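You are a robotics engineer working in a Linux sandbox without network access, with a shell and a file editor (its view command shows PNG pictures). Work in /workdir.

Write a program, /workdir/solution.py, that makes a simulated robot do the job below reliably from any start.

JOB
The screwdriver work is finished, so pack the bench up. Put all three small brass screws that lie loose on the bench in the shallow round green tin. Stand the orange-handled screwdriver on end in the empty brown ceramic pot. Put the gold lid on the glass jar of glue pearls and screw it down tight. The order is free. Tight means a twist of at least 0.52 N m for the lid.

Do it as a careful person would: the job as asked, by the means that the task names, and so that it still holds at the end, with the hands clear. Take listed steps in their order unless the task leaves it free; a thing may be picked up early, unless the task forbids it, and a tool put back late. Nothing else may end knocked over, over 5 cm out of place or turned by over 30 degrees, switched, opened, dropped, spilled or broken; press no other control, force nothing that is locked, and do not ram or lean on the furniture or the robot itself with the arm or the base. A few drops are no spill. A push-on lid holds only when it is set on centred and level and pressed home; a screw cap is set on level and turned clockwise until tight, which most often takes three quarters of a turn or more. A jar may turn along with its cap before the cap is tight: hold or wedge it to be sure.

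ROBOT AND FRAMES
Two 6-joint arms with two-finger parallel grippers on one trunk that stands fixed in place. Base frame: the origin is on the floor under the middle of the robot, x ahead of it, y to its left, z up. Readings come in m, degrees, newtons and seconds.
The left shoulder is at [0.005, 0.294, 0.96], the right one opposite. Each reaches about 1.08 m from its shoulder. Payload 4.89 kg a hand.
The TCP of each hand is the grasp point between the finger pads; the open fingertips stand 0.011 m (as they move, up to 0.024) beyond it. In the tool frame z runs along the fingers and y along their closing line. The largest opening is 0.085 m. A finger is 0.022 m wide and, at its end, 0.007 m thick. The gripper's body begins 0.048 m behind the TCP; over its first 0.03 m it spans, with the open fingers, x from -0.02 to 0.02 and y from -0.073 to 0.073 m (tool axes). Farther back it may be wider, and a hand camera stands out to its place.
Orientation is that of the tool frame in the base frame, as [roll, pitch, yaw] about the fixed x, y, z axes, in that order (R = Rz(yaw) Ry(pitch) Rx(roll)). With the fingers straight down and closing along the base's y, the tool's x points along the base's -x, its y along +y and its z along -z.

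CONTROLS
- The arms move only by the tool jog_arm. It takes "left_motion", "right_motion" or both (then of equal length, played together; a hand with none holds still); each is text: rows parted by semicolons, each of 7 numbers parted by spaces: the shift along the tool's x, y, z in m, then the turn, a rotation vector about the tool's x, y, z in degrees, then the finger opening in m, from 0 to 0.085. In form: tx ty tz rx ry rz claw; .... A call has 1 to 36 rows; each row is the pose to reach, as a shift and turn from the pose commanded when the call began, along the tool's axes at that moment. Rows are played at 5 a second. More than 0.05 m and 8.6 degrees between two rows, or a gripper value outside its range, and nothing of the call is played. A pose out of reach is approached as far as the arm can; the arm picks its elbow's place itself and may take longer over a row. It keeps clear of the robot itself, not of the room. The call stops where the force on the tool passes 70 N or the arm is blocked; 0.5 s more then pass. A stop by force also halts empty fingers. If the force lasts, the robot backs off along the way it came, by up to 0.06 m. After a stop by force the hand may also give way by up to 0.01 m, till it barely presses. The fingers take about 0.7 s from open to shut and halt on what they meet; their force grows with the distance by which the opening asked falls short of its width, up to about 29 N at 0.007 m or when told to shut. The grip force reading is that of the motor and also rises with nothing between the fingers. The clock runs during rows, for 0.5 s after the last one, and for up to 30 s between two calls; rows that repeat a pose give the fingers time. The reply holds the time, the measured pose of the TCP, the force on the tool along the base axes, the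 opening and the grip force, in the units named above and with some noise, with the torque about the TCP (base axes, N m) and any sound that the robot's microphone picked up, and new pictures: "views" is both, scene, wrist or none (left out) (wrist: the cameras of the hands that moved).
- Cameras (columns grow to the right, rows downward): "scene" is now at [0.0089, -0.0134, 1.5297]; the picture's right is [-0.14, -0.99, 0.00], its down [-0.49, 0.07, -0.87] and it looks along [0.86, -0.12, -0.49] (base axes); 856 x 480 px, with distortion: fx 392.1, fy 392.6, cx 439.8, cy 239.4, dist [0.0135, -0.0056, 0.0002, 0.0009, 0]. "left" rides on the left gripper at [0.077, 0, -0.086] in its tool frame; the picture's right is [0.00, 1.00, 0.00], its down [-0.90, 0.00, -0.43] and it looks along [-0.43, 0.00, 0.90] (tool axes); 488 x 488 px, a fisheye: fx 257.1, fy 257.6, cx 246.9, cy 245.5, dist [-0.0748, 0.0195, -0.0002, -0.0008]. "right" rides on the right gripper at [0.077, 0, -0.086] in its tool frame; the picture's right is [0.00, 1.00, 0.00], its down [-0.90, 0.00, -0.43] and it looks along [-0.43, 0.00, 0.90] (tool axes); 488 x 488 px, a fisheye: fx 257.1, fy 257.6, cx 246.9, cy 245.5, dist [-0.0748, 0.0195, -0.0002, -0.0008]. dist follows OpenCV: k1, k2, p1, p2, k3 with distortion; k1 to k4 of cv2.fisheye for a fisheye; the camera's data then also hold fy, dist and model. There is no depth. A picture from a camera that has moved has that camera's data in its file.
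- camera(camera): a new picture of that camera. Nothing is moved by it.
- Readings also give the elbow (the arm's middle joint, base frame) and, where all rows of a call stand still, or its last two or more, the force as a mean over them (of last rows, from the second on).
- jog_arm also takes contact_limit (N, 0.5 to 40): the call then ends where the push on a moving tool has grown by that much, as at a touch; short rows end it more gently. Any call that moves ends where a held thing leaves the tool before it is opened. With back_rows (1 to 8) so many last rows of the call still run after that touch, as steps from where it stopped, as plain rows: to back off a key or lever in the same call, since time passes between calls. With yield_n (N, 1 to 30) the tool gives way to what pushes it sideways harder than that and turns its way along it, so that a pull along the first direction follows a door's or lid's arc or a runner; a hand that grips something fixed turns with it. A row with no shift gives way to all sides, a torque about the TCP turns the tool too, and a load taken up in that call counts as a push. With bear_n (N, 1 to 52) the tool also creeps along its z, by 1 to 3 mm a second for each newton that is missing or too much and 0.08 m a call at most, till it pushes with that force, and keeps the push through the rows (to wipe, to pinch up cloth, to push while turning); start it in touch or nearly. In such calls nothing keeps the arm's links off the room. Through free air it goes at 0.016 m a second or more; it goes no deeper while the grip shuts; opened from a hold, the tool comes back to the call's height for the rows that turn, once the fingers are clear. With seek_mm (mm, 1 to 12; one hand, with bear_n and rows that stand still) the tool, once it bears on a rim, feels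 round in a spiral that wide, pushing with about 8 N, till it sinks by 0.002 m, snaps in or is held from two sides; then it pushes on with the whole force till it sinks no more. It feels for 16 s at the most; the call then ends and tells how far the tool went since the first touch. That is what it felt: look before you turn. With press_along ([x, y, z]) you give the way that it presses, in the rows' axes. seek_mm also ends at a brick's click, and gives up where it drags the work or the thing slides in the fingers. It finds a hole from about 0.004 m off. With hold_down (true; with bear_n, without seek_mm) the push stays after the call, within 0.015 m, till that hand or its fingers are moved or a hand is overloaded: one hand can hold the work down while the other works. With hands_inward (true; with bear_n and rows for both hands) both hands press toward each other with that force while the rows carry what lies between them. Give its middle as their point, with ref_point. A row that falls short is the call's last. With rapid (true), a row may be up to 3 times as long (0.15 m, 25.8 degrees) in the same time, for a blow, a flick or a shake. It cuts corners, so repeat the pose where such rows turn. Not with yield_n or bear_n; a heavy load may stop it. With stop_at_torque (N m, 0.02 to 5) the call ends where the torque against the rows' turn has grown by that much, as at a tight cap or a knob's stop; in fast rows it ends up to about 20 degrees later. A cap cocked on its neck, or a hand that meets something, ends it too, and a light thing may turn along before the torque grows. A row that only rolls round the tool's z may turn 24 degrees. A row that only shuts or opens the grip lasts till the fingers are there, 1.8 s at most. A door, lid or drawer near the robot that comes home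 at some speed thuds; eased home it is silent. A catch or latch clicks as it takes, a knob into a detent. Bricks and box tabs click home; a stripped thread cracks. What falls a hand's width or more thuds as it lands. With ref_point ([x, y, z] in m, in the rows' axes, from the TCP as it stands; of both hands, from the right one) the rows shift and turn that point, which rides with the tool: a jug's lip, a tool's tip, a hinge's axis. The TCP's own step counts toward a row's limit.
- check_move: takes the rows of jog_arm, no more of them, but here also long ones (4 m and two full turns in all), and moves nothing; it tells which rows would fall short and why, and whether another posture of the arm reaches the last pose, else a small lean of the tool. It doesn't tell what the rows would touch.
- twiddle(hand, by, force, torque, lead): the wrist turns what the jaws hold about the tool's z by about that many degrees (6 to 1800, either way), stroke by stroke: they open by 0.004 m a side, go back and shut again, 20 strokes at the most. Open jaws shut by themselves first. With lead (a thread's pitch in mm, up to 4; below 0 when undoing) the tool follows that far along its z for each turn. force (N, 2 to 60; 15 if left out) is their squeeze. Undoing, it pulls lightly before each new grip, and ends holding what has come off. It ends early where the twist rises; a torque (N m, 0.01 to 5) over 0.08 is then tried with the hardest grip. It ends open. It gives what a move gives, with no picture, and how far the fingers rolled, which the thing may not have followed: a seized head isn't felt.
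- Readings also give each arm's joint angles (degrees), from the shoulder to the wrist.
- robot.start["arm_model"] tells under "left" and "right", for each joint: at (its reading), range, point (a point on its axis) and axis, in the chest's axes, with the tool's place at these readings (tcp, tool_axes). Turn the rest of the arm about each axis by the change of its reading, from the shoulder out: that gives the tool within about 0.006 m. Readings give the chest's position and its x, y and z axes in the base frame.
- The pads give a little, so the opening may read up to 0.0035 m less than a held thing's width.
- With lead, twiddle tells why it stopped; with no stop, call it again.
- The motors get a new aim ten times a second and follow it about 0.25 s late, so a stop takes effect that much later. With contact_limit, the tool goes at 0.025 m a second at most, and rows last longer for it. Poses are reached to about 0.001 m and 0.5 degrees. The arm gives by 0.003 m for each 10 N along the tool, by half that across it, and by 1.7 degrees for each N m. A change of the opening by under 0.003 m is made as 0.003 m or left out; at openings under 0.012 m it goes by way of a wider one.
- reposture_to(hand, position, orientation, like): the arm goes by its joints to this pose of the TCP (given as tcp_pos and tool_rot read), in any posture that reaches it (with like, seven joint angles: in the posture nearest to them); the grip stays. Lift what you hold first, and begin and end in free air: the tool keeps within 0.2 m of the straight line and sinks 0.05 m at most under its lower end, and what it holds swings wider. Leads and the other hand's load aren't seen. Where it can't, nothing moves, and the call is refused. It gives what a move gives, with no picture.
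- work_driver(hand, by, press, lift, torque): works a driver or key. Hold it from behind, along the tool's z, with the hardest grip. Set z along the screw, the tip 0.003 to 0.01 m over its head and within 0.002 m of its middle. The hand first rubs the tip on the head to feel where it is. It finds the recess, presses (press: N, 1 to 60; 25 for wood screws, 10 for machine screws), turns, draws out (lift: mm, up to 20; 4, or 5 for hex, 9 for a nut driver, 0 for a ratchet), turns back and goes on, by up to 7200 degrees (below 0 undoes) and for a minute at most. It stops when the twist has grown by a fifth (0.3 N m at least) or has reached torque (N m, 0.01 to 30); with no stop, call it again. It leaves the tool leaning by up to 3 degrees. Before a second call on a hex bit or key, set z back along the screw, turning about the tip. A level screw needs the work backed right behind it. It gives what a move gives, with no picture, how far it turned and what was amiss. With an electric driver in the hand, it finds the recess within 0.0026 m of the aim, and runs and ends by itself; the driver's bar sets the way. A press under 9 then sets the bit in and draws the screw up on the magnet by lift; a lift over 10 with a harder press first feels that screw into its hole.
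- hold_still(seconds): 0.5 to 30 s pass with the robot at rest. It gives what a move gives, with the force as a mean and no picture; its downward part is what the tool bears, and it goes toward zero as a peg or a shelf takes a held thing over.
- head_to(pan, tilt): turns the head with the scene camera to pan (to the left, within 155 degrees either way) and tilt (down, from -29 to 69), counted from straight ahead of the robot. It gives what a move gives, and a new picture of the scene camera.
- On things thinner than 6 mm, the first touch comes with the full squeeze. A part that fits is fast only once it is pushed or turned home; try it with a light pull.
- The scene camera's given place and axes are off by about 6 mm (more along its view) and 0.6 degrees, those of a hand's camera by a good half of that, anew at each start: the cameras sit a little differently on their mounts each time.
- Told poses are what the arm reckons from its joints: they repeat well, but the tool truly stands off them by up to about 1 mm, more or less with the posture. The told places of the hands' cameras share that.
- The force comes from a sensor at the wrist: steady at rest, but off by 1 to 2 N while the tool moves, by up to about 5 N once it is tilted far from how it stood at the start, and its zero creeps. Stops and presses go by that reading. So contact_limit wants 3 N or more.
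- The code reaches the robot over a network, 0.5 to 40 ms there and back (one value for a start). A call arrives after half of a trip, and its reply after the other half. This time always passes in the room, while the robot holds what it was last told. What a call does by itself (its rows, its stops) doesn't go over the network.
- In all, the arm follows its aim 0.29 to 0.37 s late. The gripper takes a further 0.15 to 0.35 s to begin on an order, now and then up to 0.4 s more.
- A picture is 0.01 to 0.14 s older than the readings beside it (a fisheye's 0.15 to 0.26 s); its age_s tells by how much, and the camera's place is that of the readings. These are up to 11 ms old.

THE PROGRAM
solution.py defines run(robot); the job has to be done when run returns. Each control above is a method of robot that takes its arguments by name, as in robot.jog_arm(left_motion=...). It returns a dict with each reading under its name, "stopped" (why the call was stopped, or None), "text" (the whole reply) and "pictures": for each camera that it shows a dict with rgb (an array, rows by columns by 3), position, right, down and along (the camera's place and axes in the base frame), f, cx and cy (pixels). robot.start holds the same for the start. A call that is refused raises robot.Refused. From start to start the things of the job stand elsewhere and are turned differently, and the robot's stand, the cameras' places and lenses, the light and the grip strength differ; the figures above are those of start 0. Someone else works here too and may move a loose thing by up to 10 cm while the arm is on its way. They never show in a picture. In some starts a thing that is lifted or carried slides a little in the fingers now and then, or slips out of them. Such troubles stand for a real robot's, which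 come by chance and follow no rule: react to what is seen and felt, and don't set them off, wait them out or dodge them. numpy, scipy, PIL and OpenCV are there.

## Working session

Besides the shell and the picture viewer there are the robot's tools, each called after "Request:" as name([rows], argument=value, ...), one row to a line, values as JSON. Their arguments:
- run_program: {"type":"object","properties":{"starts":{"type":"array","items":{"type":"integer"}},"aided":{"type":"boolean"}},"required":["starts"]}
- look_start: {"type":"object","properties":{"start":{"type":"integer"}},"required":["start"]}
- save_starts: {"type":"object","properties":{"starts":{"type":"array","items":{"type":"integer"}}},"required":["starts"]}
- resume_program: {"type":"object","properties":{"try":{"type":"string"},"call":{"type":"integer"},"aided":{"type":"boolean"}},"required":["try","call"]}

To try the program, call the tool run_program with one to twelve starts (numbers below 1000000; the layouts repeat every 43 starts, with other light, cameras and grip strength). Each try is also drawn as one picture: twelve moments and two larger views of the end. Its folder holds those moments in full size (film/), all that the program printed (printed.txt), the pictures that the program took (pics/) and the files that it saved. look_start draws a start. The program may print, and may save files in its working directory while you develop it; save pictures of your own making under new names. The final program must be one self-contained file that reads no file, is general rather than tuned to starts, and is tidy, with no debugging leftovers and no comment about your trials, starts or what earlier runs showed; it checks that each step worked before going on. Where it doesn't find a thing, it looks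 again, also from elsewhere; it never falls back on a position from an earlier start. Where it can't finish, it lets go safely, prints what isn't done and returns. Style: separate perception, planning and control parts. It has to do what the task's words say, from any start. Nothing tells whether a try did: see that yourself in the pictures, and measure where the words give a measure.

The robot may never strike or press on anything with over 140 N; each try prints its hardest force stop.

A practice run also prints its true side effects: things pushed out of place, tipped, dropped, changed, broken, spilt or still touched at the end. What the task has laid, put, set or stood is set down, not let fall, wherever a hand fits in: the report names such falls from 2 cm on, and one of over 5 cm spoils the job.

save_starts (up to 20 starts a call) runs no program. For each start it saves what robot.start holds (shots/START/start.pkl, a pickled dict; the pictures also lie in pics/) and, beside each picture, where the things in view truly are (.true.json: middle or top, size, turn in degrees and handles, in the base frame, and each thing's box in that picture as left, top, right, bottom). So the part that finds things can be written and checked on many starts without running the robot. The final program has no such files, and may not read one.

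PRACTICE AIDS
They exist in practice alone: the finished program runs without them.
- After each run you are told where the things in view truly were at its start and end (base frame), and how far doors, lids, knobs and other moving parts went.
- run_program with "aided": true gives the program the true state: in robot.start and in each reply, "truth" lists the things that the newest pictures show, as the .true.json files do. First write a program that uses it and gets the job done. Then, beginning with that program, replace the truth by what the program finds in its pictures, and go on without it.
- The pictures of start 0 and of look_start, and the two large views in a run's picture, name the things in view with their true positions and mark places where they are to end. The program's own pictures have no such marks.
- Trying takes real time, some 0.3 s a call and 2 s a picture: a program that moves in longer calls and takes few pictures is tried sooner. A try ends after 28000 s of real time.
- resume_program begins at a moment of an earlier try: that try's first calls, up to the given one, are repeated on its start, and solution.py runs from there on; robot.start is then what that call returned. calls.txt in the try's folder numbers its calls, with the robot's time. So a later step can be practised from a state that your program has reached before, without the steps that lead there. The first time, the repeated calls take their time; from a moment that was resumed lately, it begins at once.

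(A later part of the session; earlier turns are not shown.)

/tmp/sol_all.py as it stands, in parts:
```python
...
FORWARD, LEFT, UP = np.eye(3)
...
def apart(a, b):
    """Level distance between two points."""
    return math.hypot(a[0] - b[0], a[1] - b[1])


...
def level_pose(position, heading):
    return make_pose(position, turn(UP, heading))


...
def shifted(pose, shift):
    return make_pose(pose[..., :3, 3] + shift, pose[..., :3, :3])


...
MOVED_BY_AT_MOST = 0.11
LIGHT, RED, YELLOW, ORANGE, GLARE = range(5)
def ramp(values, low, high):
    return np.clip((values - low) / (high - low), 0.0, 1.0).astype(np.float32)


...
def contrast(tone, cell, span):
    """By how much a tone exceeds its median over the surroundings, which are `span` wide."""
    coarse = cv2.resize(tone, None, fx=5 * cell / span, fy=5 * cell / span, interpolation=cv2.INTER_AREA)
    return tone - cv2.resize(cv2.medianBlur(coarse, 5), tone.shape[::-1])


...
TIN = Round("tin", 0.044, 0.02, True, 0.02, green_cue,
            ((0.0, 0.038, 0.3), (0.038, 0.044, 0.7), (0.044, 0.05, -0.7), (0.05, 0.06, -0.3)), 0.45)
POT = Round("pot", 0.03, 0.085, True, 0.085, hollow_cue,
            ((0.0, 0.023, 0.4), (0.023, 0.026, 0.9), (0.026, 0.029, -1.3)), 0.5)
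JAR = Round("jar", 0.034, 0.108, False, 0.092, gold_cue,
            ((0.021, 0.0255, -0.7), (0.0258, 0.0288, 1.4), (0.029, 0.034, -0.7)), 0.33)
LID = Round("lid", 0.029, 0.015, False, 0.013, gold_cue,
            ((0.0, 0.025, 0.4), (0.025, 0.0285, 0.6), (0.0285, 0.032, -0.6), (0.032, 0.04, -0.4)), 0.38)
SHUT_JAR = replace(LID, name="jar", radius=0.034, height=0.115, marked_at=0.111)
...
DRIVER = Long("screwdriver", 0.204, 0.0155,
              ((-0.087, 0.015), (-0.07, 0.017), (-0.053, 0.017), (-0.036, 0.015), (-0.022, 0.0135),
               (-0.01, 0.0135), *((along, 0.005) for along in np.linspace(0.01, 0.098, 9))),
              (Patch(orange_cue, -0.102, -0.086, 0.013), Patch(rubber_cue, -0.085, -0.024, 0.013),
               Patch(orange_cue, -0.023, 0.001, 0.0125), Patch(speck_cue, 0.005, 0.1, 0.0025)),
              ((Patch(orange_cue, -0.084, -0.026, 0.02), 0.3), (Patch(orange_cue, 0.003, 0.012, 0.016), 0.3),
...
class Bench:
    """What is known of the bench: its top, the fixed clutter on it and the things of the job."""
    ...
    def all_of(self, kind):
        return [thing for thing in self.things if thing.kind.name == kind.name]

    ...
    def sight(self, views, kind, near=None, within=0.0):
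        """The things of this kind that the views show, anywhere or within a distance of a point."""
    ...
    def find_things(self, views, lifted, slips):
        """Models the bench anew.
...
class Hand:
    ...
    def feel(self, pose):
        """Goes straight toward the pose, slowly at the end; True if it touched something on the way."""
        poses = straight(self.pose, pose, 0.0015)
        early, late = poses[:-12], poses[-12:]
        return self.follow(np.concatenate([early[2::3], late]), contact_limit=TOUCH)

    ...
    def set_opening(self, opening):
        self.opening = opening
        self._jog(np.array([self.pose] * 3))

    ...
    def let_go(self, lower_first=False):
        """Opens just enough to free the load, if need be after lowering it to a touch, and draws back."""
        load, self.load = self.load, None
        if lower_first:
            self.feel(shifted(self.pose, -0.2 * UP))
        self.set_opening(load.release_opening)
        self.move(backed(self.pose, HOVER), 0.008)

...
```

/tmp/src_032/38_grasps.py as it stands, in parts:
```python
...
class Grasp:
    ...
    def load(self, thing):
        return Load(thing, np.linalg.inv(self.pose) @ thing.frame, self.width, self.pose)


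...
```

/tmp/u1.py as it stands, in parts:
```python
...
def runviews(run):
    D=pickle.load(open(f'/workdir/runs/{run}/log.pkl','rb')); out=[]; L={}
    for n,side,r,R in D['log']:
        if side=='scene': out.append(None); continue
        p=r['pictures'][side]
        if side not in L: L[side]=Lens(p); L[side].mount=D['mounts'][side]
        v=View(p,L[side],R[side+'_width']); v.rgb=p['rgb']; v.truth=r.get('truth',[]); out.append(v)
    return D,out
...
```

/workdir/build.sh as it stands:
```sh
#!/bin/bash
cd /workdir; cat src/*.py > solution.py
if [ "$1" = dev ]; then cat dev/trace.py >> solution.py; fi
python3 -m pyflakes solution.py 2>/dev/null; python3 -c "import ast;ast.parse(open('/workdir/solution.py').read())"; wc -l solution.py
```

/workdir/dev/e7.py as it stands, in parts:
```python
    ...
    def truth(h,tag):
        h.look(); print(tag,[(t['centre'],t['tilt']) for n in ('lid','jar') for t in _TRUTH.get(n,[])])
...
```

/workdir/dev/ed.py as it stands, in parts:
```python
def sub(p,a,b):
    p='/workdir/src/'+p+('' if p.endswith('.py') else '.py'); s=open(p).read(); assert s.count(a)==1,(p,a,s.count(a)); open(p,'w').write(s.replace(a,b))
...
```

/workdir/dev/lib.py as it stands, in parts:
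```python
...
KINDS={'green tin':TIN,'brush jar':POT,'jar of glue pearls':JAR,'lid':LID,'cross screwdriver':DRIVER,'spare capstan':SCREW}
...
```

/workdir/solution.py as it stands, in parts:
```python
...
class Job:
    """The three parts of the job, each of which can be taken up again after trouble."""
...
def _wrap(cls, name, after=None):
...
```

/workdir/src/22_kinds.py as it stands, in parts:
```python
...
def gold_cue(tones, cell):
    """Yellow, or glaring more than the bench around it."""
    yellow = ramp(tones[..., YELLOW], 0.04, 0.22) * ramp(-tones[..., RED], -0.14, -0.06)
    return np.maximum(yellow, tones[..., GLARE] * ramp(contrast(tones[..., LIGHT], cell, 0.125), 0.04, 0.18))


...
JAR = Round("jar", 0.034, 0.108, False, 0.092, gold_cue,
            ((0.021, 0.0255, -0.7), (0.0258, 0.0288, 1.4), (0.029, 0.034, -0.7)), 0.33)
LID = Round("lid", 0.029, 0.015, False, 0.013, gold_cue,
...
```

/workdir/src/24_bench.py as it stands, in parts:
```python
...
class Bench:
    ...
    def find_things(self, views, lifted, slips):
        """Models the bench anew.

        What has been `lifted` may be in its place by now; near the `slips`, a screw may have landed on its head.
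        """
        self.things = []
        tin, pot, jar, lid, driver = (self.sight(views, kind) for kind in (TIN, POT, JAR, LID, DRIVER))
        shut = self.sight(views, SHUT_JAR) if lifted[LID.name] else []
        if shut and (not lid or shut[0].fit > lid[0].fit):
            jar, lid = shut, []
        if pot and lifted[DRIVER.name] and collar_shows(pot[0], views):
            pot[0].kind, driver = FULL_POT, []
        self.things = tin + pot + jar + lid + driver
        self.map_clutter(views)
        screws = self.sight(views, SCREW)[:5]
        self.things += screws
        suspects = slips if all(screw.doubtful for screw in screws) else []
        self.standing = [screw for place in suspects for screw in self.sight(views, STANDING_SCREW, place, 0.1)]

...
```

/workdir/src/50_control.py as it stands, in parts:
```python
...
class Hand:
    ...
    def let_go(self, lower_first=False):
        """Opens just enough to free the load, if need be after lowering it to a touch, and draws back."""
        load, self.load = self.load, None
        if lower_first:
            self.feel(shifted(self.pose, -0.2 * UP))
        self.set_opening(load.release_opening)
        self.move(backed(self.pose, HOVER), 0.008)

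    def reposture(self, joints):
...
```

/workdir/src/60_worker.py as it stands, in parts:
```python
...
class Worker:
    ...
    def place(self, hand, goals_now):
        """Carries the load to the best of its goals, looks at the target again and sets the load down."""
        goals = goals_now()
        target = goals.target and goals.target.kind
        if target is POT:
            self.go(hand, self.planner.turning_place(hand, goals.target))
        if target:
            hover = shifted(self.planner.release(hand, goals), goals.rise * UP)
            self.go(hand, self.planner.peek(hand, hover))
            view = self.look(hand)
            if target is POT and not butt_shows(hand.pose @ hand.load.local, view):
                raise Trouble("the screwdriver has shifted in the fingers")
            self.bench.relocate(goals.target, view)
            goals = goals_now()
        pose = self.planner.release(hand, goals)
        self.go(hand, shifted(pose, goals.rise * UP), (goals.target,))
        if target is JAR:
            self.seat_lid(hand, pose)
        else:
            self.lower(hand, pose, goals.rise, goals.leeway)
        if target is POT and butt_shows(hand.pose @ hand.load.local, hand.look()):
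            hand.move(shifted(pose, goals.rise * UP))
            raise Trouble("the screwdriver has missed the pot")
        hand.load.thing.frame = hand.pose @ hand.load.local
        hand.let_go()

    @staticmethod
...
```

```bash
cd /workdir && cp -r src /tmp/src_035 && cat > /tmp/e1.py <<'E'
exec(open('/workdir/dev/ed.py').read())
sub('22_kinds','''    """Yellow, or glaring more than the bench around it."""
    yellow = ramp(tones[..., YELLOW], 0.04, 0.22) * ramp(-tones[..., RED], -0.14, -0.06)
    return np.maximum(yellow, tones[..., GLARE] * ramp(contrast(tones[..., LIGHT], cell, 0.125), 0.04, 0.18))
''','''    """Yellow, or a highlight: brighter than the bench, if only by little where the picture is clipped."""
    yellow = ramp(tones[..., YELLOW], 0.04, 0.22) * ramp(-tones[..., RED], -0.14, -0.06)
    brighter = np.minimum(contrast(tones[..., LIGHT], cell, 0.125), tones[..., LIGHT] + 0.1)
    return np.maximum(yellow, ramp(brighter + 0.2 * tones[..., GLARE], 0.24, 0.38))
''')
sub('22_kinds','(0.029, 0.034, -0.7)), 0.33)','(0.029, 0.034, -0.7)), 0.38)')
sub('24_bench','''        self.things = []
        tin, pot, jar, lid, driver = (self.sight(views, kind) for kind in (TIN, POT, JAR, LID, DRIVER))
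        shut = self.sight(views, SHUT_JAR) if lifted[LID.name] else []
        if shut and (not lid or shut[0].fit > lid[0].fit):
            jar, lid = shut, []
''','''        jar_before, self.things = self.all_of(JAR), []
        tin, pot, jar, lid, driver = (self.sight(views, kind) for kind in (TIN, POT, JAR, LID, DRIVER))
        if lifted[LID.name]:
            shut = jar_before and self.sight(views, SHUT_JAR, jar_before[0].place, MOVED_BY_AT_MOST)
            shut = shut or self.sight(views, SHUT_JAR)
            if shut and all(shut[0].fit > rival.fit for rival in jar + lid):
                jar, lid = shut, []
''')
sub('60_worker','''        hand.load.thing.frame = hand.pose @ hand.load.local
        hand.let_go()
''','''        hand.let_go()
''')
sub('50_control','''            self.feel(shifted(self.pose, -0.2 * UP))
        self.set_opening(load.release_opening)
''','''            self.feel(shifted(self.pose, -0.2 * UP))
        load.thing.frame = self.pose @ load.local
        self.set_opening(load.release_opening)
''')
E
python3 /tmp/e1.py; cat src/38_grasps.py; cat dev/trace.py
```

```text
@dataclass(frozen=True)
class Load:
    """A thing in a hand: its frame as seen from the tool, its width there, and where it was taken up."""
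    thing: Thing
    local: np.ndarray
    width: float
    taken_at: np.ndarray

    @property
    def release_opening(self):
        return min(OPEN, 1.1 * self.width + 0.01)

    def balls(self):
        """Balls in the tool frame that cover the load, and a screw also if it swings round and hangs down."""
        balls = self.thing.kind.balls()
        hanging = [[0.0, 0.0, fingertip(SHUT) + 0.008, 0.006]] * (self.thing.kind is SCREW)
        return np.vstack([np.column_stack([transform(self.local, balls[:, :3]), balls[:, 3]]), *hanging])


@dataclass(frozen=True)
class Grasp:
    """A way to take a thing, or a stack of them: pose, opening to come with, width once shut, and cost."""
    pose: np.ndarray
    opening: np.ndarray
    width: np.ndarray
    cost: np.ndarray

    def __getitem__(self, which):
        return Grasp(self.pose[which], self.opening[which], self.width[which], self.cost[which])

    def load(self, thing):
        return Load(thing, np.linalg.inv(self.pose) @ thing.frame, self.width, self.pose)


def resting_poses(points, axes, openings, pinch_depth, gap):
    """Poses that pinch over the points, with the lowest corner of a finger `gap` above them."""
    tips = np.array([fingertip(opening) for opening in openings])
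    slope_x, slope_y, slope_z = np.moveaxis(axes[:, 2], -1, 0)
    pinch = np.column_stack([-0.009 * np.clip(slope_x / 0.35, -1, 1), np.zeros(len(tips)), tips - pinch_depth])
    poses = pose_holding(points, axes, pinch)
    lowest = slope_z * tips - 0.011 * np.abs(slope_x) - (openings / 2 + 0.007) * np.abs(slope_y)
    poses[:, 2, 3] = points[..., 2] + gap - lowest
    return poses


def screw_grasps(screw):
    """With the fingertips down on the bench: best upright and from the sides, just under the head.

    Fingers that close askew swing the screw round; they do that best at its middle.
    """
    skew, along, half_turn, lean, roll, slack = combinations_of(
        (0, 10, -10, 20, -20, 32, -32, 43, -43, 52, -52, 62, -62, 75, -75, 90), (0.014, 0.009, 0.0, -0.005, -0.011),
        (0, 180), np.arange(-48.0, 33.0, 8.0), (0, 5, -5, 10, -10), (0.007, 0.0035))
    places, radii = np.transpose(SCREW.spine)
    aside = np.abs((places - along[:, None]) * np.sin(np.radians(skew))[:, None]) + radii
    openings = np.ceil((aside.max(axis=1) + slack) / 0.002) * 0.004
    points = screw.place + along[:, None] * screw.frame[:3, 0]
    poses = resting_poses(points, tool_axes(screw.heading + skew + half_turn, lean, roll), openings, 0.003, 0.0)
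    off_best = np.abs(along - 0.009 * (np.abs(skew) < 45)) / 0.02
    costs = (np.interp(np.abs(skew), (0, 20, 43, 62, 90), (0.0, 0.4, 1.4, 2.0, 4.5)) + (lean / 32) ** 2
             + np.abs(roll / 7) ** 3 + off_best * np.where(lean, 3.0, 1.0) + 0.7 * (slack < 0.005))
    return Grasp(poses, openings, np.full(len(poses), 0.008), costs)[(np.abs(skew) < 45) | (along == 0)]


def driver_grasps(driver):
    """At the collar, best leaning toward the butt so that the hand still points down once it is upright."""
    lean, roll, opening = combinations_of((-30, -15, 0, *range(15, 46, 5)), range(-20, 21, 10), (0.055, 0.043))
    about_axis = Rotation.from_rotvec(roll[:, None] * driver.frame[:3, 0], degrees=True).as_matrix()
    axes = about_axis @ tool_axes(driver.heading, -lean)
    collar = driver.place + COLLAR * driver.frame[:3, 0]
    poses = pose_holding(collar + DRIVER.axis_height * UP, axes, [0.0, 0.0, 0.012])
    above_bench = resting_poses(collar, axes, np.minimum(opening, 0.03), 0.0, 0.002)[:, 2, 3]
    poses = backed(poses, np.maximum((above_bench - poses[:, 2, 3]) / -axes[:, 2, 2], 0.0)[:, None])
    costs = np.minimum(((lean - 27) / 12) ** 2, 3.0 - lean / 30) + (roll / 12) ** 2 + 0.5 * (opening < 0.05)
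    return Grasp(poses, opening, np.full(len(poses), 0.028), costs)


def round_grasps(thing, height):
    """Across a round thing from above, with the TCP at this height over its foot."""
    heading, lean = combinations_of(np.arange(0.0, 360.0, 10.0), np.arange(-24.0, 25.0, 6.0))
    poses = make_pose(thing.place + height * UP, tool_axes(heading, lean))
    widths = np.full(len(poses), 2 * thing.kind.radius - 0.001)
    return Grasp(poses, np.minimum(widths + 0.023, OPEN), widths, (lean / 8) ** 2)


def grasps_for(thing):
    if thing.kind is SCREW:
        return screw_grasps(thing)
    if thing.kind is DRIVER:
        return driver_grasps(thing)
    return round_grasps(thing, LID_GRIP if thing.kind is LID else JAR_GRIP)


@dataclass(frozen=True)
class Goals:
    """Frames in which a thing may end and their costs, in or on a target or on the bare bench.

    It is lowered there from `rise` above, and counts as set down if it touches within `leeway`.
    """
    frames: np.ndarray
    costs: np.ndarray
    rise: float
    leeway: float
    target: Thing = None


def bench_goals(places, headings=(0.0,)):
    if not places:
        raise OutOfReach("there is no bare place on the bench")
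    frames = np.array([level_pose(place, heading) for place in places for heading in headings])
    return Goals(frames, np.zeros(len(frames)), CARRY_HEIGHT, 0.006)


def tin_goals(tin, taken):
    """Places on the tin's floor, along a radius, where the fingers keep off the points that are taken."""
    bearing, half_turn, offset = combinations_of(np.arange(0.0, 360.0, 20.0), (0, 180), (0.015, 0.004))
    places = tin.place + TIN_FLOOR * UP + offset[:, None] * direction(bearing)
    frames = np.array([level_pose(place, heading) for place, heading in zip(places, bearing + half_turn)])
    local = transform(np.linalg.inv(frames), taken)
    gaps = np.max(np.abs(local[..., :2]) - (0.015, 0.024), axis=-1).min(axis=-1, initial=1.0)
    return Goals(frames, 2.0 * ramp(-gaps, -0.004, 0.008) + 0.5 * (offset < 0.01), 0.04, 0.022, tin)


def jar_goals(jar):
    """The lid on the jar's neck."""
    frames = np.array([level_pose(jar.place + LID_SEAT * UP, heading) for heading in np.arange(0.0, 360.0, 10.0)])
    return Goals(frames, np.zeros(len(frames)), 0.022, 0.004, jar)


def pot_goals(pot):
    """The screwdriver upright, its butt on the pot's floor."""
    middle = pot.place + (POT_FLOOR + DRIVER.length / 2) * UP
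    axes = np.array([turn(UP, heading) @ turn(LEFT, -90.0) for heading in np.arange(0.0, 360.0, 10.0)])
    frames = pose_holding(middle, axes, DRIVER.axis_height * UP)
    return Goals(frames, np.zeros(len(frames)), POT.height + 0.01, 0.02, pot)


class SeatSearch:
    """The odds of where the jar's neck lies, as offsets from where it was seen."""

    def __init__(self):
        self.offsets = Grid.around((0.0, 0.0), 0.007, 0.0005).points(0.0)
        self.odds = np.exp(-np.sum(self.offsets ** 2, axis=-1) / (2 * 0.0025 ** 2))

    def likeliest(self):
        return self.offsets[np.unravel_index(np.argmax(blur(self.odds, 1.5)), self.odds.shape)]

    def missed(self, offset, hint):
        """Takes in that the lid landed on the rim at this offset, and a hint on which side the neck lies."""
        ways = self.offsets - at_height(offset, 0.0)
        distances = np.linalg.norm(ways, axis=-1) + 1e-4
        self.odds *= np.exp(2.0 * ways @ hint / (np.linalg.norm(hint) + 0.01) / distances)
        self.odds *= (0.15 + 0.85 * ramp(distances, 0.001, 0.0018)) / self.odds.max()


@dataclass(frozen=True)
class Capping:
    """One hand holds the jar in pose `hold`; the other turns the lid in strokes of `sweep` from `heading`."""
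    holder: object
    hold: np.ndarray
    turner: object
    heading: float
    sweep: float
    cost: float


# ---- development tracing (not part of the final program)
import pickle, time, functools, traceback
_LOG = []; _TRUTH = {}; _T0 = time.process_time()
_NAMES = {'green tin': 'tin', 'brush jar': 'pot', 'jar of glue pearls': 'jar', 'lid': 'lid', 'cross screwdriver': 'screwdriver', 'spare capstan': 'screw'}
_file = open('trace.txt', 'w')
def _say(*a):
    print(*a, file=_file, flush=True)
def _desc(T):
    y, l, r = Rotation.from_matrix(T[:3, :3]).as_euler('xyz', degrees=True)[::-1]
    return '(%.4f %.4f %.4f h%d l%d r%d)' % (T[0, 3], T[1, 3], T[2, 3] - 0.935, round(wrap(y - 180)), round(l), round(wrap(180 - r)))
_N = [0]; _JOB = []; _RIG = []
_call = Rig.call
def _traced_call(self, control, **k):
    _N[0] += 1; _RIG[:] = [self]
    r = _call(self, control, **k)
    side = k.get('hand') or k.get('camera') or ('left' if 'left_motion' in k else 'right')
    extra = ' '.join(l for l in r['text'].split('\n') if ': [' not in l and not l.startswith(('time', 'left_', 'right_', 'taken')))[:150]
    if control == 'camera':
        _LOG.append((_N[0], side, r, dict(self.readings, pictures=None)))
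        _TRUTH.clear()
        for t in r.get('truth', []):
            if t['name'] in _NAMES: _TRUTH.setdefault(_NAMES[t['name']], []).append(t)
        _say('   ', _N[0], 'camera', side, 'pic', len(_LOG) - 1)
        for h in _JOB[0].worker.hands:
            if h.load and h.side == side:
                _LOG[-1][3]['load'] = (h.load.thing.kind.name, h.load.local)
                F = h.pose @ h.load.local; k_ = h.load.thing.kind
                mid = transform(F, [[0, 0, k_.axis_height if isinstance(k_, Long) else k_.height / 2]])[0]
                for t in sorted(_TRUTH.get(k_.name, []), key=lambda t: np.linalg.norm(t['centre'] - mid))[:1]:
                    _say('  LOAD', k_.name, 'pic', len(_LOG) - 1, 'true-expected in tool mm', (h.pose[:3, :3].T @ (t['centre'] - mid) * 1e3).round(), 'tilt', t['tilt'])
    elif control != 'hold_still':
        R = self.readings
        T = make_pose(R[side + '_tcp_pos'], Rotation.from_euler('xyz', R[side + '_tool_rot'], degrees=True).as_matrix())
        _say('   ', _N[0], '%.0fs' % R['time'], side[0], control[:3], len(k.get(side + '_motion', '').split(';')), ''.join(x[0] for x in k if x not in (side + '_motion',)), _desc(T), 'w%.4f' % R[side + '_width'], R[side + '_contact_force'], 'g%.0f' % R[side + '_grip_force'], 'Tz', R[side + '_torque'][2], extra)
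    return r
Rig.call = _traced_call
def _err(thing):
    c = _TRUTH.get(thing.kind.name)
    txt = '%s (%.4f %.4f h%d) fit %.2f' % (thing.kind.name, *thing.place[:2], thing.heading, thing.fit)
    if not c: return txt
    t = min(c, key=lambda t: apart(t['centre'], thing.place))
    return txt + ' err (%.0f %.0f) z%.3f yaw%+.0f tilt%d' % (*((thing.place[:2] - t['centre'][:2]) * 1e3), t['centre'][2] - 0.935, wrap(thing.heading - t['yaw']), t['tilt'])
def _wrap(cls, name, after=None):
    f = getattr(cls, name)
    @functools.wraps(f)
    def g(*a, **k):
        _say(name, *[x.kind.name for x in a if isinstance(x, Thing)], 'cpu %.0f' % (time.process_time() - _T0))
        try:
            r = f(*a, **k)
        except Trouble as e:
            _say('!!', name, e, {n: [(t['centre'], t['tilt']) for t in v] for n, v in _TRUTH.items()} if name == 'relocate' else ''); raise
        except Exception as e:
            if not getattr(e, 'told', 0): print(traceback.format_exc()); e.told = 1
            raise
        if after: _say('  ->', after(r, *a))
        return r
    setattr(cls, name, g)
_wrap(Bench, 'relocate', lambda r, s, t, *a: _err(t))
_wrap(Bench, 'review')
_wrap(Bench, 'find_things', lambda r, s, *a: 'level %.4f edge %.3f\n     ' % (s.level, s.edge) + '\n     '.join(map(_err, s.things)))
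_wrap(Planner, 'transfer', lambda r, *a: r and '%s %s o%.3f cost %.1f' % (r[0].side, _desc(r[1].pose), r[1].opening, r[1].cost))
_wrap(Planner, 'capping', lambda r, *a: r and '%s %s t%d/%d cost %.1f' % (r.holder.side, _desc(r.hold), r.heading, r.sweep, r.cost))
_wrap(Hand, 'wrench', lambda r, *a: r)
for _n in ('pick', 'place', 'inspect', 'take_hold', 'screw_down', 'survey', 'put_back'): _wrap(Worker, _n)
_wrap(Hand, 'sense', lambda r, *a: r.round(2).tolist())
_orange = orange_area
def orange_area(p, r, v):
    x = _orange(p, r, v)
    _say('  ORANGE %s %.0f %.2f' % ('butt' if r < 0.02 else 'collar', x[0] * 1e6, x[1]))
    return x
for _n in ('pack_screws', 'seal_jar', 'stand_driver'): _wrap(Job, _n)
_screws_in = screws_in
def screws_in(tin, view):
    r = _screws_in(tin, view); _say('  TIN count', r[0], 'area %.0f' % (len(r[1]) * 5 * 0.25), 'pic', len(_LOG) - 1); return r
def run(robot):
    job = Job(robot); _JOB.append(job)
    try:
        job.run()
    except Exception:
        print(traceback.format_exc())
    finally:
        pickle.dump(dict(log=_LOG, mounts={h.side: h.lens.mount for h in job.worker.hands}, level=job.bench.level, edge=job.bench.edge, relief=job.bench.relief), open('log.pkl', 'wb'))
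        print('calls', _N[0], 'time', _RIG[0].readings['time'], 'cpu %.0f' % (time.process_time() - _T0))
```

```bash
cd /workdir && cp /tmp/src_035/50_control.py /tmp/src_035/60_worker.py src/ && cat > /tmp/y5.py <<'E'
import sys; A=sys.argv[1:]
exec(open('/tmp/u1.py').read())
import re,os
for run in A:
    run=os.path.basename(run); D,V=runviews(run); pic=None; B=Bench(); B.level=D['level']; lifted=defaultdict(list); first=True
    for l in open(f'/workdir/runs/{run}/trace.txt').read().split('\n'):
        m=re.search(r'camera \w+ pic (\d+)',l)
        if m: pic=int(m[1])
        m=re.match(r'  LOAD (\w+)',l)
        if m: lifted[m[1]].append(0)
        m=re.match(r'  -> jar \((\S+) (\S+) ',l)
        if m and B.all_of(JAR): B.all_of(JAR)[0].frame=level_pose([float(m[1]),float(m[2]),B.level],0)
        if l.startswith('find_things') and (first or lifted['lid']):
            first=False
            vs=V[pic-11:pic+1]; truth={(t['name'],round(t['centre'][0],2),round(t['centre'][1],2)):t for v in vs for t in v.truth if t['name'] in KINDS}
            B.find_things(vs,lifted,[]); o=[]
            for th in B.things:
                if th.kind in (JAR,SHUT_JAR,LID):
                    e=min([apart(t['centre'],th.place) for t in truth.values() if KINDS[t['name']].name==th.kind.name]+[9])*1e3
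                    o.append('%s %.2f E%.0f'%('shut' if th.kind is SHUT_JAR else th.kind.name,th.fit,e))
            print(run,pic,o,'| lid z',{t['centre'][2] for t in truth.values() if t['name']=='lid'},flush=True)
E
(OMP_NUM_THREADS=1 timeout 570 python3 /tmp/y5.py runs/035_* > /tmp/a.txt & OMP_NUM_THREADS=1 timeout 570 python3 /tmp/y5.py runs/031_start66 runs/031_start61 runs/031_start5* > /tmp/b.txt; wait); cat /tmp/a.txt /tmp/b.txt
```

```text
035_start112 11 ['jar 0.96 E1', 'lid 0.72 E0'] | lid z {0.942}
035_start138 11 ['jar 0.76 E2', 'lid 0.73 E2'] | lid z {0.942}
035_start139 11 ['jar 0.79 E2', 'lid 0.71 E2'] | lid z {0.942}
035_start139 50 ['jar 0.92 E2', 'lid 0.76 E1'] | lid z {0.942}
035_start142 11 ['jar 0.96 E1', 'lid 0.75 E2'] | lid z {0.942}
035_start145 11 ['jar 0.80 E2', 'lid 0.71 E2'] | lid z {0.942}
035_start145 70 ['shut 0.62 E1'] | lid z {1.042}
035_start145 90 ['shut 0.65 E2'] | lid z {1.039}
035_start147 11 ['jar 0.87 E1', 'lid 0.71 E2'] | lid z {0.942}
035_start147 53 ['shut 0.71 E0'] | lid z {1.039}
035_start147 68 ['jar 0.91 E2', 'lid 0.72 E2'] | lid z {0.942}
035_start150 11 ['jar 0.75 E1', 'lid 0.71 E2'] | lid z {0.942, 1.145}
035_start151 11 ['jar 0.87 E2', 'lid 0.72 E2'] | lid z {0.942}
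035_start50 11 ['jar 0.83 E1', 'lid 0.72 E2'] | lid z {0.942}
035_start50 39 ['shut 0.59 E1'] | lid z {1.042}
035_start50 56 ['shut 0.73 E1'] | lid z {1.042}
035_start59 11 ['jar 0.81 E3', 'lid 0.70 E3'] | lid z {0.942}
031_start66 11 ['jar 0.71 E2', 'lid 0.49 E2'] | lid z {0.942}
031_start66 39 ['shut 0.44 E2'] | lid z {1.042}
031_start66 52 ['shut 0.47 E4'] | lid z {1.042}
031_start66 64 ['shut 0.56 E2'] | lid z {1.042}
031_start66 79 ['shut 0.44 E351'] | lid z {1.042}
031_start66 97 ['shut 0.39 E402'] | lid z {1.042}
031_start66 110 ['shut 0.42 E3'] | lid z {1.042}
031_start66 123 ['shut 0.54 E1'] | lid z {1.042}
031_start61 11 ['jar 0.81 E1', 'lid 0.70 E1'] | lid z {0.942}
031_start61 67 ['shut 0.73 E1'] | lid z {1.039}
031_start61 82 ['jar 0.86 E2', 'lid 0.70 E2'] | lid z {0.942}
031_start50 11 ['jar 0.82 E1', 'lid 0.72 E1'] | lid z {0.942}
031_start51 11 ['jar 0.69 E1', 'lid 0.72 E1'] | lid z {0.942}
031_start51 40 ['shut 0.67 E1'] | lid z {1.039}
031_start51 55 ['shut 0.64 E1'] | lid z {1.039}
031_start53 11 ['jar 0.74 E2', 'lid 0.69 E2'] | lid z {0.942}
031_start53 36 ['jar 0.70 E1', 'lid 0.70 E1'] | lid z {0.942}
```

```bash
cd /workdir && cat runs/026_start20/printed.txt | cut -c1-200 | head; grep -n "!!\|^survey\|TIN count\|^seal_jar\|^stand_driver" runs/026_start20/trace.txt | cut -c1-150 | head -40; tail -5 runs/026_start20/calls.txt | cut -c1-200
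```

```text
Trouble: the screw slipped out of the fingers.
Trouble: no further screw was found.
Trouble: no further screw was found.
Trouble: no further screw was found.
Trouble: the lid does not find its seat on the jar.
Trouble: the screwdriver slipped out of the fingers.
Trouble: no further screw was found.
Trouble: no further screw was found.
Trouble: no further screw was found.
Trouble: no further screw was found.
1:survey cpu 0
42:  TIN count 0 area 0 pic 9
64:!! place the screw slipped out of the fingers 
65:!! pack_screws the screw slipped out of the fingers 
66:survey cpu 45
107:  TIN count 0 area 0 pic 20
142:  TIN count 1 area 128 pic 23
177:  TIN count 2 area 266 pic 26
183:!! relocate the screw does not show where it was expected {'screw': [([0.696, -0.247, 0.949], 88), ([0.77, -0.111, 0.943], 62), ([0.745, -0.133, 0
184:!! inspect the screw does not show where it was expected 
190:!! relocate the screw does not show where it was expected {'screw': [([0.696, -0.247, 0.949], 88), ([0.77, -0.111, 0.943], 62), ([0.745, -0.133, 0
191:!! inspect the screw does not show where it was expected 
197:!! relocate the screw does not show where it was expected {'screw': [([0.696, -0.247, 0.949], 88), ([0.745, -0.133, 0.944], 9)], 'tin': [([0.756, 
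198:!! inspect the screw does not show where it was expected 
199:!! pack_screws no further screw was found 
200:survey cpu 113
237:  TIN count 2 area 260 pic 39
243:!! relocate the screw does not show where it was expected {'screw': [([0.696, -0.247, 0.949], 88), ([0.77, -0.111, 0.943], 62), ([0.745, -0.133, 0
244:!! inspect the screw does not show where it was expected 
245:!! pack_screws no further screw was found 
246:survey cpu 152
283:  TIN count 2 area 261 pic 50
289:!! relocate the screw does not show where it was expected {'screw': [([0.696, -0.247, 0.949], 88), ([0.77, -0.111, 0.943], 62), ([0.745, -0.133, 0
290:!! inspect the screw does not show where it was expected 
291:!! pack_screws no further screw was found 
292:survey cpu 187
324:seal_jar cpu 223
455:!! place the lid does not find its seat on the jar 
456:!! seal_jar the lid does not find its seat on the jar 
462:survey cpu 226
494:seal_jar cpu 258
600:stand_driver cpu 263
619:!! place the screwdriver slipped out of the fingers 
620:!! stand_driver the screwdriver slipped out of the fingers 
621:survey cpu 266
658:stand_driver cpu 296
698:  TIN count 2 area 269 pic 90
704:!! relocate the screw does not show where it was expected {'screw': [([0.696, -0.247, 0.949], 88), ([0.77, -0.111, 0.943], 62), ([0.745, -0.133, 0
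705:!! inspect the screw does not show where it was expected 
706:!! pack_screws no further screw was found 
572 1536.6 s jog_arm
573 1536.7 s camera
574 1540.3 s jog_arm
575 1540.3 s camera
576 1545.5 s jog_arm
```

```bash
cd /workdir && sed -n 55,70p runs/026_start20/trace.txt | cut -c1-170; echo; sed -n 192,204p runs/026_start20/trace.txt | cut -c1-170; cat src/30_arm.py src/15_shapes.py src/00_head.py
```

```text
    28 105s r jog 2  (0.6708 -0.2597 0.0227 h-48 l0 r0) w0.0283 [0.3, -0.6, -0.4] g0 Tz 0.01 
    29 107s r jog 3  (0.6707 -0.2597 0.0230 h-48 l0 r0) w0.0224 [-0.1, -0.6, 0.7] g0 Tz 0.0 
    30 108s r jog 3  (0.6707 -0.2597 0.0232 h-48 l0 r0) w0.0156 [0.1, 0.2, 0.4] g0 Tz 0.0 
    31 110s r jog 3  (0.6705 -0.2598 0.0232 h-48 l0 r0) w0.0104 [-1.1, -0.4, 2.9] g27 Tz 0.0 
    32 112s r jog 5  (0.6705 -0.2597 0.0500 h-48 l0 r0) w0.0104 [0.2, 0.4, -0.7] g27 Tz -0.01 
place cpu 45
    33 114s r jog 11  (0.7269 -0.2152 0.0597 h-54 l0 r0) w0.0000 [0.0, -0.2, -0.1] g22 Tz 0.0 stopped in row 6 (right hand): the held thing left the tool; the commanded p
    34 116s r jog 3  (0.7269 -0.2152 0.0597 h-54 l0 r0) w0.0221 [-0.2, -0.1, 0.1] g0 Tz -0.01 
    35 118s r jog 9  (0.7276 -0.2154 0.1196 h-54 l0 r0) w0.0221 [-0.1, -0.4, -0.1] g0 Tz -0.02 
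!! place the screw slipped out of the fingers 
!! pack_screws the screw slipped out of the fingers 
survey cpu 45
    36 123s r jog 20  (0.4169 -0.6162 0.3200 h0 l0 r0) w0.0221 [0.6, 0.3, -0.2] g0 Tz -0.01 
    37 127s l jog 16  (0.7671 0.3817 0.1825 h-30 l0 r0) w0.0853 [0.1, 0.2, 1.0] g0 Tz 0.02 
    38 camera left pic 11
    39 131s l jog 15  (0.8527 0.2475 0.1841 h-110 l0 r0) w0.0853 [1.3, 0.0, 1.6] g0 Tz 0.01 

inspect screw cpu 112
    97 321s r jog 16  (0.6560 -0.6182 0.1127 h-10 l0 r0) w0.0853 [0.4, -0.3, 0.5] g0 Tz -0.01 
    98 camera right pic 29
review cpu 112
relocate screw cpu 112
!! relocate the screw does not show where it was expected {'screw': [([0.696, -0.247, 0.949], 88), ([0.745, -0.133, 0.944], 9)], 'tin': [([0.756, -0.122, 0.945], 0)], 'sc
!! inspect the screw does not show where it was expected 
!! pack_screws no further screw was found 
survey cpu 113
    99 326s r jog 13  (0.4160 -0.6145 0.3184 h0 l0 r0) w0.0853 [1.2, -0.7, 0.0] g0 Tz -0.02 
    100 330s l jog 18  (0.7765 0.2810 0.1829 h-30 l0 r0) w0.0853 [0.2, 1.0, 2.4] g0 Tz 0.02 
    101 camera left pic 30
    102 334s l jog 15  (0.8240 0.1573 0.1829 h-110 l0 r0) w0.0853 [0.6, 0.6, 1.2] g0 Tz 0.01 

# ======================================================================================
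# Planning
# ======================================================================================

TURNING_JOINTS = [0, 1, 3, 4, 5, 6]
PARKED = np.array([-48.0, -12.0, 84.0, 72.0, 90.0, -48.0])
SIDEWAYS = np.array([-20.0, -20.0, 100.0, -20.0, -90.0, 0.0])
FOREARM = slice(8, 12)
TRUNK_FRONT = 0.12
HOVER = 0.06
HOLD_HOVER = 0.09
TRAVEL_HEIGHT = 0.17
CARRY_HEIGHT = 0.017
COLLAR = -0.007
LID_GRIP = 0.0215
LID_SEAT = 0.0995
JAR_GRIP = 0.085
JAR_HOLD = 0.05
REGRIP_OPENING = 0.07


class Arm:
    """Closed-form kinematics of one six-joint arm, for batches of postures or poses."""

    def __init__(self, start, side):
        model, chest = start["arm_model"][side], np.array(start["chest position"])
        point = np.array(model["point"])[TURNING_JOINTS] + chest
        axis = np.array(model["axis"])[TURNING_JOINTS]
        reach = np.array(model["tcp"]) + chest - point[4]
        self.mirror = 1 if side == "left" else -1
        self.base = point[0]
        self.upper = np.linalg.norm(np.cross(point[2] - point[1], axis[1]))
        self.fore = np.linalg.norm(np.cross(point[3] - point[2], axis[1]))
        self.upper_offset = (point[1] - point[0]) @ axis[1]
        self.wrist_offset = (point[4] - point[0]) @ axis[1]
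        self.wrist, self.tool = abs(reach @ axis[4]), abs(reach @ axis[5])
        self.limits = np.array(model["range"])[TURNING_JOINTS]

    def _chain(self, joints):
        angle = np.radians(joints)[..., None]
        out = direction(-self.mirror * joints[..., 0])
        across = np.cross(UP, out)

        def pitched(pitch):
            return out * np.sin(pitch) + UP * np.cos(pitch)

        shoulder, bend, pitch, swing, spin = (angle[..., i, :] for i in range(1, 6))
        elbow = self.base + self.upper * pitched(shoulder)
        first = elbow + self.fore * pitched(shoulder + bend)
        second = first + self.wrist_offset * across
        link = pitched(shoulder + bend - pitch + np.pi / 2)
        third = second + self.wrist * link
        z = -pitched(shoulder + bend - pitch) * np.sin(swing) - self.mirror * across * np.cos(swing)
        x = -link * np.cos(spin) + self.mirror * np.cross(z, link) * np.sin(spin)
        return across, elbow, first, second, third, x, z

    def poses(self, joints):
        *_, third, x, z = self._chain(joints)
        poses = np.zeros(joints.shape[:-1] + (4, 4))
        poses[..., :3, :] = np.stack([x, np.cross(z, x), z, third + self.tool * z], axis=-1)
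        poses[..., 3, 3] = 1.0
        return poses

    def link_balls(self, joints):
        """Centres (..., n, 3) and radii (n,) of balls that cover the links."""
        across, elbow, first, second, third, _, _ = self._chain(joints)
        shoulder, knee = self.base + self.upper_offset * across, elbow + self.upper_offset * across
        centres = [shoulder + (knee - shoulder) * t for t in (0.4, 0.6, 0.8, 1.0)]
        centres += [elbow + (first - elbow) * t for t in np.linspace(0, 1, 8)]
        centres += [(first + second) / 2, second, (second + third) / 2, third]
        radii = [0.06] * 3 + [0.08, 0.08] + [0.05] * 6 + [0.062, 0.048, 0.064, 0.048, 0.064]
        return np.stack(centres, axis=-2), np.array(radii)

    def own_room(self, joints, opening):
        """The least gap between the hand and its own forearm, or between the wrist and the trunk."""
        links, radii = self.link_balls(joints)
        hand = hand_balls(opening)
        offsets = transform(self.poses(joints), hand[:, :3])[..., None, :] - links[..., None, FOREARM, :]
        to_forearm = np.linalg.norm(offsets, axis=-1) - hand[:, 3:] - radii[FOREARM]
        return np.minimum(to_forearm.min(axis=(-1, -2)) - 0.004, links[..., -1, 0] - radii[-1] - TRUNK_FRONT)

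    def solve(self, poses, wrist=1):
        """Elbow-up joint angles for the poses, NaN where out of reach; `wrist` -1 flips the wrist."""
        x, z = poses[..., :3, 0], poses[..., :3, 2]
        centre = poses[..., :3, 3] - self.tool * z - self.base

        def dot(a, b):
            return np.sum(a * b, axis=-1)

        with np.errstate(invalid="ignore"):
            heading = np.arctan2(centre[..., 1], centre[..., 0]) - np.arcsin(
                self.wrist_offset / np.hypot(centre[..., 0], centre[..., 1]))
            out = direction(np.degrees(heading))
            swing = wrist * np.arccos(np.clip(-self.mirror * dot(z, np.cross(UP, out)), -1, 1))
            dip = np.arctan2(-wrist * dot(z, out), -wrist * z[..., 2])
            link = out * np.cos(dip)[..., None] - UP * np.sin(dip)[..., None]
            end = centre - self.wrist * link
            ahead, above = dot(end, out), end[..., 2]
            bend = np.arccos((ahead ** 2 + above ** 2 - self.upper ** 2 - self.fore ** 2)
                             / (2 * self.upper * self.fore))
            shoulder = np.arctan2(ahead, above) - np.arctan2(
                self.fore * np.sin(bend), self.upper + self.fore * np.cos(bend))
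            spin = np.arctan2(self.mirror * dot(x, np.cross(z, link)), -dot(x, link))
            joints = np.degrees(np.stack([-self.mirror * heading, shoulder, bend,
                                          shoulder + bend - dip, swing, spin], axis=-1))
            middle = self.limits.mean(axis=1)
            return middle + wrap(joints - middle)

    def slack(self, joints):
        """Degrees left to the nearest joint limit or singular posture; negative if unusable."""
        to_limit = np.minimum(joints - self.limits[:, 0], self.limits[:, 1] - joints).min(axis=-1)
        to_singular = np.minimum(joints[..., 2] - 8.0, np.abs(joints[..., 4]) - 10.0)
        return np.nan_to_num(np.minimum(to_limit, to_singular) - 4.0, nan=-90.0)



OPEN, SHUT = 0.085, 0.0
CAMERA_PLACE = np.array([0.077, 0.0, -0.086])
CAMERA_AXES = np.column_stack([LEFT, unit([-0.90, 0.0, -0.43]), unit([-0.43, 0.0, 0.90])])
IMAGE_CIRCLE = 264


def fingertip(opening):
    """How far the fingertips stand beyond the TCP; they advance as the fingers close."""
    return float(np.interp(opening, [0.015, 0.03, 0.045, 0.058, 0.07, 0.085],
                           [0.0242, 0.0234, 0.0215, 0.0191, 0.0157, 0.0107]))


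def finger_balls(opening):
    """The two pads and their backing, as balls in the tool frame."""
    tip, half = fingertip(opening), opening / 2
    parts = []
    for side in (-1, 1):
        pad, back = side * (half + 0.0035), side * (half + 0.007)
        for x in (-0.0075, 0.0, 0.0075):
            parts.append(balls_along([x, pad, tip - 0.0035], [x, pad, tip - 0.012], 0.0037, 2))
        for x in (-0.0045, 0.0045):
            parts.append(balls_along([x, back, tip - 0.012], [x, back, tip - 0.034], 0.007, 4))
    return np.vstack(parts)


def hand_balls(opening):
    """Linkages, body and camera, as balls in the tool frame."""
    tip, half = fingertip(opening), opening / 2
    parts = [balls_along([0, 0, -0.11], [0, 0, -0.20], 0.042, 5),
             balls_along([0.035, 0, -0.105], [0.06, 0, -0.10], 0.013, 2),
             [[0, 0, -0.08, 0.031], [-0.032, 0, -0.095, 0.02], [0.081, 0, -0.096, 0.023]]]
    for side in (-1, 1):
        parts.append([[0, side * 0.02, -0.066, 0.019], [0, side * 0.022, -0.09, 0.023]])
        for x in (-0.007, 0.007):
            parts.append(balls_along([x, side * (half + 0.02), tip - 0.05],
                                     [x, side * (0.054 + 0.1 * half), -0.074 - 0.3 * half], 0.012, 4))
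            parts.append(balls_along([x, side * (half + 0.008), tip - 0.046],
                                     [x, side * 0.02, -0.06], 0.011, 3))
    return np.vstack(parts)
"""Packs up the bench: screws into the tin, screwdriver into the pot, lid tight on the glue jar.

The file has five parts: geometry, perception (pictures to a model of the bench), planning (that
model to reachable, collision-free poses), control (poses to robot calls) and the job itself.
Lengths are in metres, angles in degrees, positions in the robot's base frame.
"""
import contextlib
import copy
import itertools
import math
from collections import Counter, defaultdict
from dataclasses import dataclass, replace

import cv2
import numpy as np
from scipy import ndimage, optimize
from scipy.spatial.transform import Rotation
```

```bash
cd /workdir && ./build.sh dev && cat >> solution.py <<'E'

_init = Job.__init__
def _i(self, robot):
    _init(self, robot)
    self.worker.hands[1].slips.append(np.array([0.7269, -0.2152, 0.99]))
    self.worker.lifted['screw'] += [np.zeros(3)] * 2
Job.__init__ = _i
_wrap(Worker, 'topple')
E
```

```text
2161 solution.py
```

Request:
resume_program(try="runs/026_start20", call=99, aided=true)

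```text
start 20: the program crashed; ended at 325 s after 0 calls; force stops 0; side effects: none; picture: runs/036_start20/film.png
truly, at the start (base frame, m): green tin middle [0.756, -0.123, 0.945], turned 103.0 degrees; spare capstan middle [0.597, 0.013, 0.94], turned 111.0 degrees; cross screwdriver middle [0.667, 0.154, 0.95], turned -104.0 degrees; brush jar middle [0.718, -0.001, 0.977], turned 168.0 degrees; jar of glue pearls middle [0.774, 0.185, 0.989], turned -5.0 degrees
truly, at the end (base frame, m): green tin middle [0.756, -0.122, 0.945], turned 103.0 degrees; cross screwdriver middle [0.667, 0.154, 0.95], turned -104.0 degrees; brush jar middle [0.718, -0.001, 0.977], turned 168.0 degrees; jar of glue pearls middle [0.774, 0.185, 0.989], turned -5.0 degrees; green tape strip middle [0.627, -0.897, 0.99], turned -90.0 degrees
truly, parts that move: glue pot switch turns from -14 (shut) to 14 (open) degrees: -14 at the start, -14 to -14 on the way, -14 at the end; white piano key one turns from 0 (shut) to 2 (open) degrees: -0 at the start, -0 to -0 on the way, -0 at the end; white piano key three turns from 0 (shut) to 2 (open) degrees: -0 at the start, -0 to -0 on the way, -0 at the end; white piano key four turns from 0 (shut) to 2 (open) degrees: -0 at the start, -0 to -0 on the way, -0 at the end; black piano key two turns from 0 (shut) to 2 (open) degrees: -0 at the start, -0 to -0 on the way, -0 at the end
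Traceback (most recent call last):
  File "solution.py", line 2154, in run
    job = Job(robot); _JOB.append(job)
  File "solution.py", line 2165, in _i
    _init(self, robot)
    ~~~~~^^^^^^^^^^^^^
  File "solution.py", line 1967, in __init__
    self.worker = Worker(robot)
                  ~~~~~~^^^^^^^
  File "solution.py", line 1666, in __init__
    self.hands = [Hand(rig, side) for side in ("left", "right")]
                  ~~~~^^^^^^^^^^^
  File "solution.py", line 1490, in __init__
    self.lens = Lens(rig.robot.start["pictures"][side])
                     ~~~~~~~~~~~~~~~~~~~~~~~~~~~^^^^^^
KeyError: 'left'
```

```bash
cd /workdir && cat >> solution.py <<'E'
_run = run
def run(robot):
    robot.start["pictures"] = {s: robot.camera(camera=s)["pictures"][s] for s in ("left", "right")}
    _run(robot)
E
```

```text
(no output)
```

Request:
resume_program(try="runs/026_start20", call=99, aided=true)

```text
start 20: the program ran to its end; ended at 895 s after 224 calls; force stops 0; side effects: none; picture: runs/037_start20/film.png
truly, at the start (base frame, m): green tin middle [0.756, -0.123, 0.945], turned 103.0 degrees; spare capstan middle [0.597, 0.013, 0.94], turned 111.0 degrees; cross screwdriver middle [0.667, 0.154, 0.95], turned -104.0 degrees; brush jar middle [0.718, -0.001, 0.977], turned 168.0 degrees; jar of glue pearls middle [0.774, 0.185, 0.989], turned -5.0 degrees
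truly, at the end (base frame, m): green tin middle [0.758, -0.122, 0.945], turned 103.0 degrees; cross screwdriver middle [0.708, -0.013, 1.04], turned -152.0 degrees; brush jar middle [0.718, -0.001, 0.977], turned 169.0 degrees; jar of glue pearls middle [0.775, 0.184, 0.989], turned -5.0 degrees; green tape strip middle [0.627, -0.897, 0.99], turned -90.0 degrees
truly, parts that move: kitchen scale tare button slides from 0 (shut) to 2 (open) mm: -0 at the start, -0 to -0 on the way, -0 at the end; glue pot switch turns from -14 (shut) to 14 (open) degrees: -14 at the start, -14 to -14 on the way, -14 at the end; liner thermometer needle turns from 0 (shut) to 270 (open) degrees: 0 at the start, 0 to 0 on the way, 0 at the end; jacket thermometer needle turns from 0 (shut) to 270 (open) degrees: 0 at the start, 0 to 0 on the way, 0 at the end
Trouble: no further screw was found lying on the bench.
calls 222 time 895.2 cpu 141
```

```bash
cd /workdir; grep -n -A14 "^topple" runs/037_start20/trace.txt | cut -c1-170; grep -A10 "^  -> level" runs/037_start20/trace.txt | cut -c1-120; grep "TIN count" runs/037_start20/trace.txt
```

```text
60:topple screw cpu 79
61-    34 442s l jog 19  (0.4171 0.6169 0.3181 h0 l0 r0) w0.0853 [1.1, 0.2, 2.2] g0 Tz 0.01 
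62-    35 448s r jog 19  (0.6968 -0.2685 0.0976 h0 l0 r0) w0.0000 [0.5, 0.0, 0.4] g22 Tz 0.0 
63-    36 453s r jog 22 c (0.6967 -0.2679 0.0373 h0 l0 r0) w0.0000 [0.5, -0.2, 0.2] g22 Tz 0.0 
64-    37 457s r jog 15 c (0.6968 -0.2413 0.0378 h0 l0 r0) w0.0000 [0.3, -0.7, -0.6] g22 Tz -0.01 
65-    38 459s r jog 5  (0.6964 -0.2413 0.0984 h0 l0 r0) w0.0000 [1.0, -0.5, -0.5] g22 Tz -0.03 
66-!! pack_screws no further screw was found lying on the bench 
67-survey cpu 79
68-    39 463s r jog 20  (0.4168 -0.6146 0.3205 h0 l0 r0) w0.0000 [1.2, -0.1, -0.2] g22 Tz -0.01 
69-    40 468s l jog 16  (0.7870 0.4019 0.1835 h-30 l0 r0) w0.0853 [0.2, 0.0, 2.5] g0 Tz 0.03 
70-    41 camera left pic 15
71-    42 471s l jog 9  (0.8664 0.3289 0.1842 h-70 l0 r0) w0.0853 [0.7, 0.2, 2.6] g0 Tz 0.01 
72-    43 camera left pic 16
73-    44 474s l jog 9  (0.8330 0.1824 0.1839 h-110 l0 r0) w0.0853 [1.3, -0.1, 2.1] g0 Tz 0.01 
74-    45 camera left pic 17
  -> level 0.9347 edge 0.580
     tin (0.7556 -0.1233 h0) fit 0.78 err (-0 -1) z0.010 yaw-103 tilt0
     pot (0.7187 -0.0009 h0) fit 0.98 err (1 0) z0.042 yaw-168 tilt0
     jar (0.7755 0.1862 h0) fit 0.75 err (2 1) z0.054 yaw+5 tilt0
     lid (0.7215 0.3023 h0) fit 0.70
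     screwdriver (0.6680 0.1535 h-104) fit 0.48 err (1 -0) z0.015 yaw-0 tilt0
     screw (0.6985 -0.2520 h110) fit 0.33 err (3 -5) z0.014 yaw+50 tilt88
     screw (0.7565 0.3610 h4) fit 0.21 err (-14 472) z0.008 yaw+168 tilt62
pack_screws cpu 71
inspect tin cpu 71
    27 422s r jog 23  (0.8346 -0.1236 0.1147 h0 l0 r0) w0.0853 [1.0, 0.6, 0.5] g0 Tz 0.0 
--
  -> level 0.9347 edge 0.580
     tin (0.7556 -0.1231 h0) fit 0.80 err (-0 -1) z0.010 yaw-103 tilt0
     pot (0.7183 -0.0012 h0) fit 0.96 err (0 -0) z0.042 yaw-168 tilt0
     jar (0.7750 0.1861 h0) fit 0.68 err (1 1) z0.054 yaw+5 tilt0
     lid (0.7217 0.3015 h0) fit 0.70
     screwdriver (0.6675 0.1535 h-103) fit 0.52 err (0 -0) z0.015 yaw+0 tilt0
     screw (0.6945 -0.2255 h-85) fit 0.84 err (2 -1) z0.002 yaw-7 tilt132
     screw (0.7570 0.3600 h19) fit 0.20 err (-13 471) z0.008 yaw-177 tilt62
pack_screws cpu 115
inspect tin cpu 115
    66 556s r jog 23  (0.8325 -0.1234 0.1125 h0 l0 r0) w0.0853 [0.4, -0.3, 0.2] g0 Tz -0.01 
  TIN count 2 area 272 pic 12
  TIN count 2 area 266 pic 27
  TIN count 3 area 459 pic 30
```

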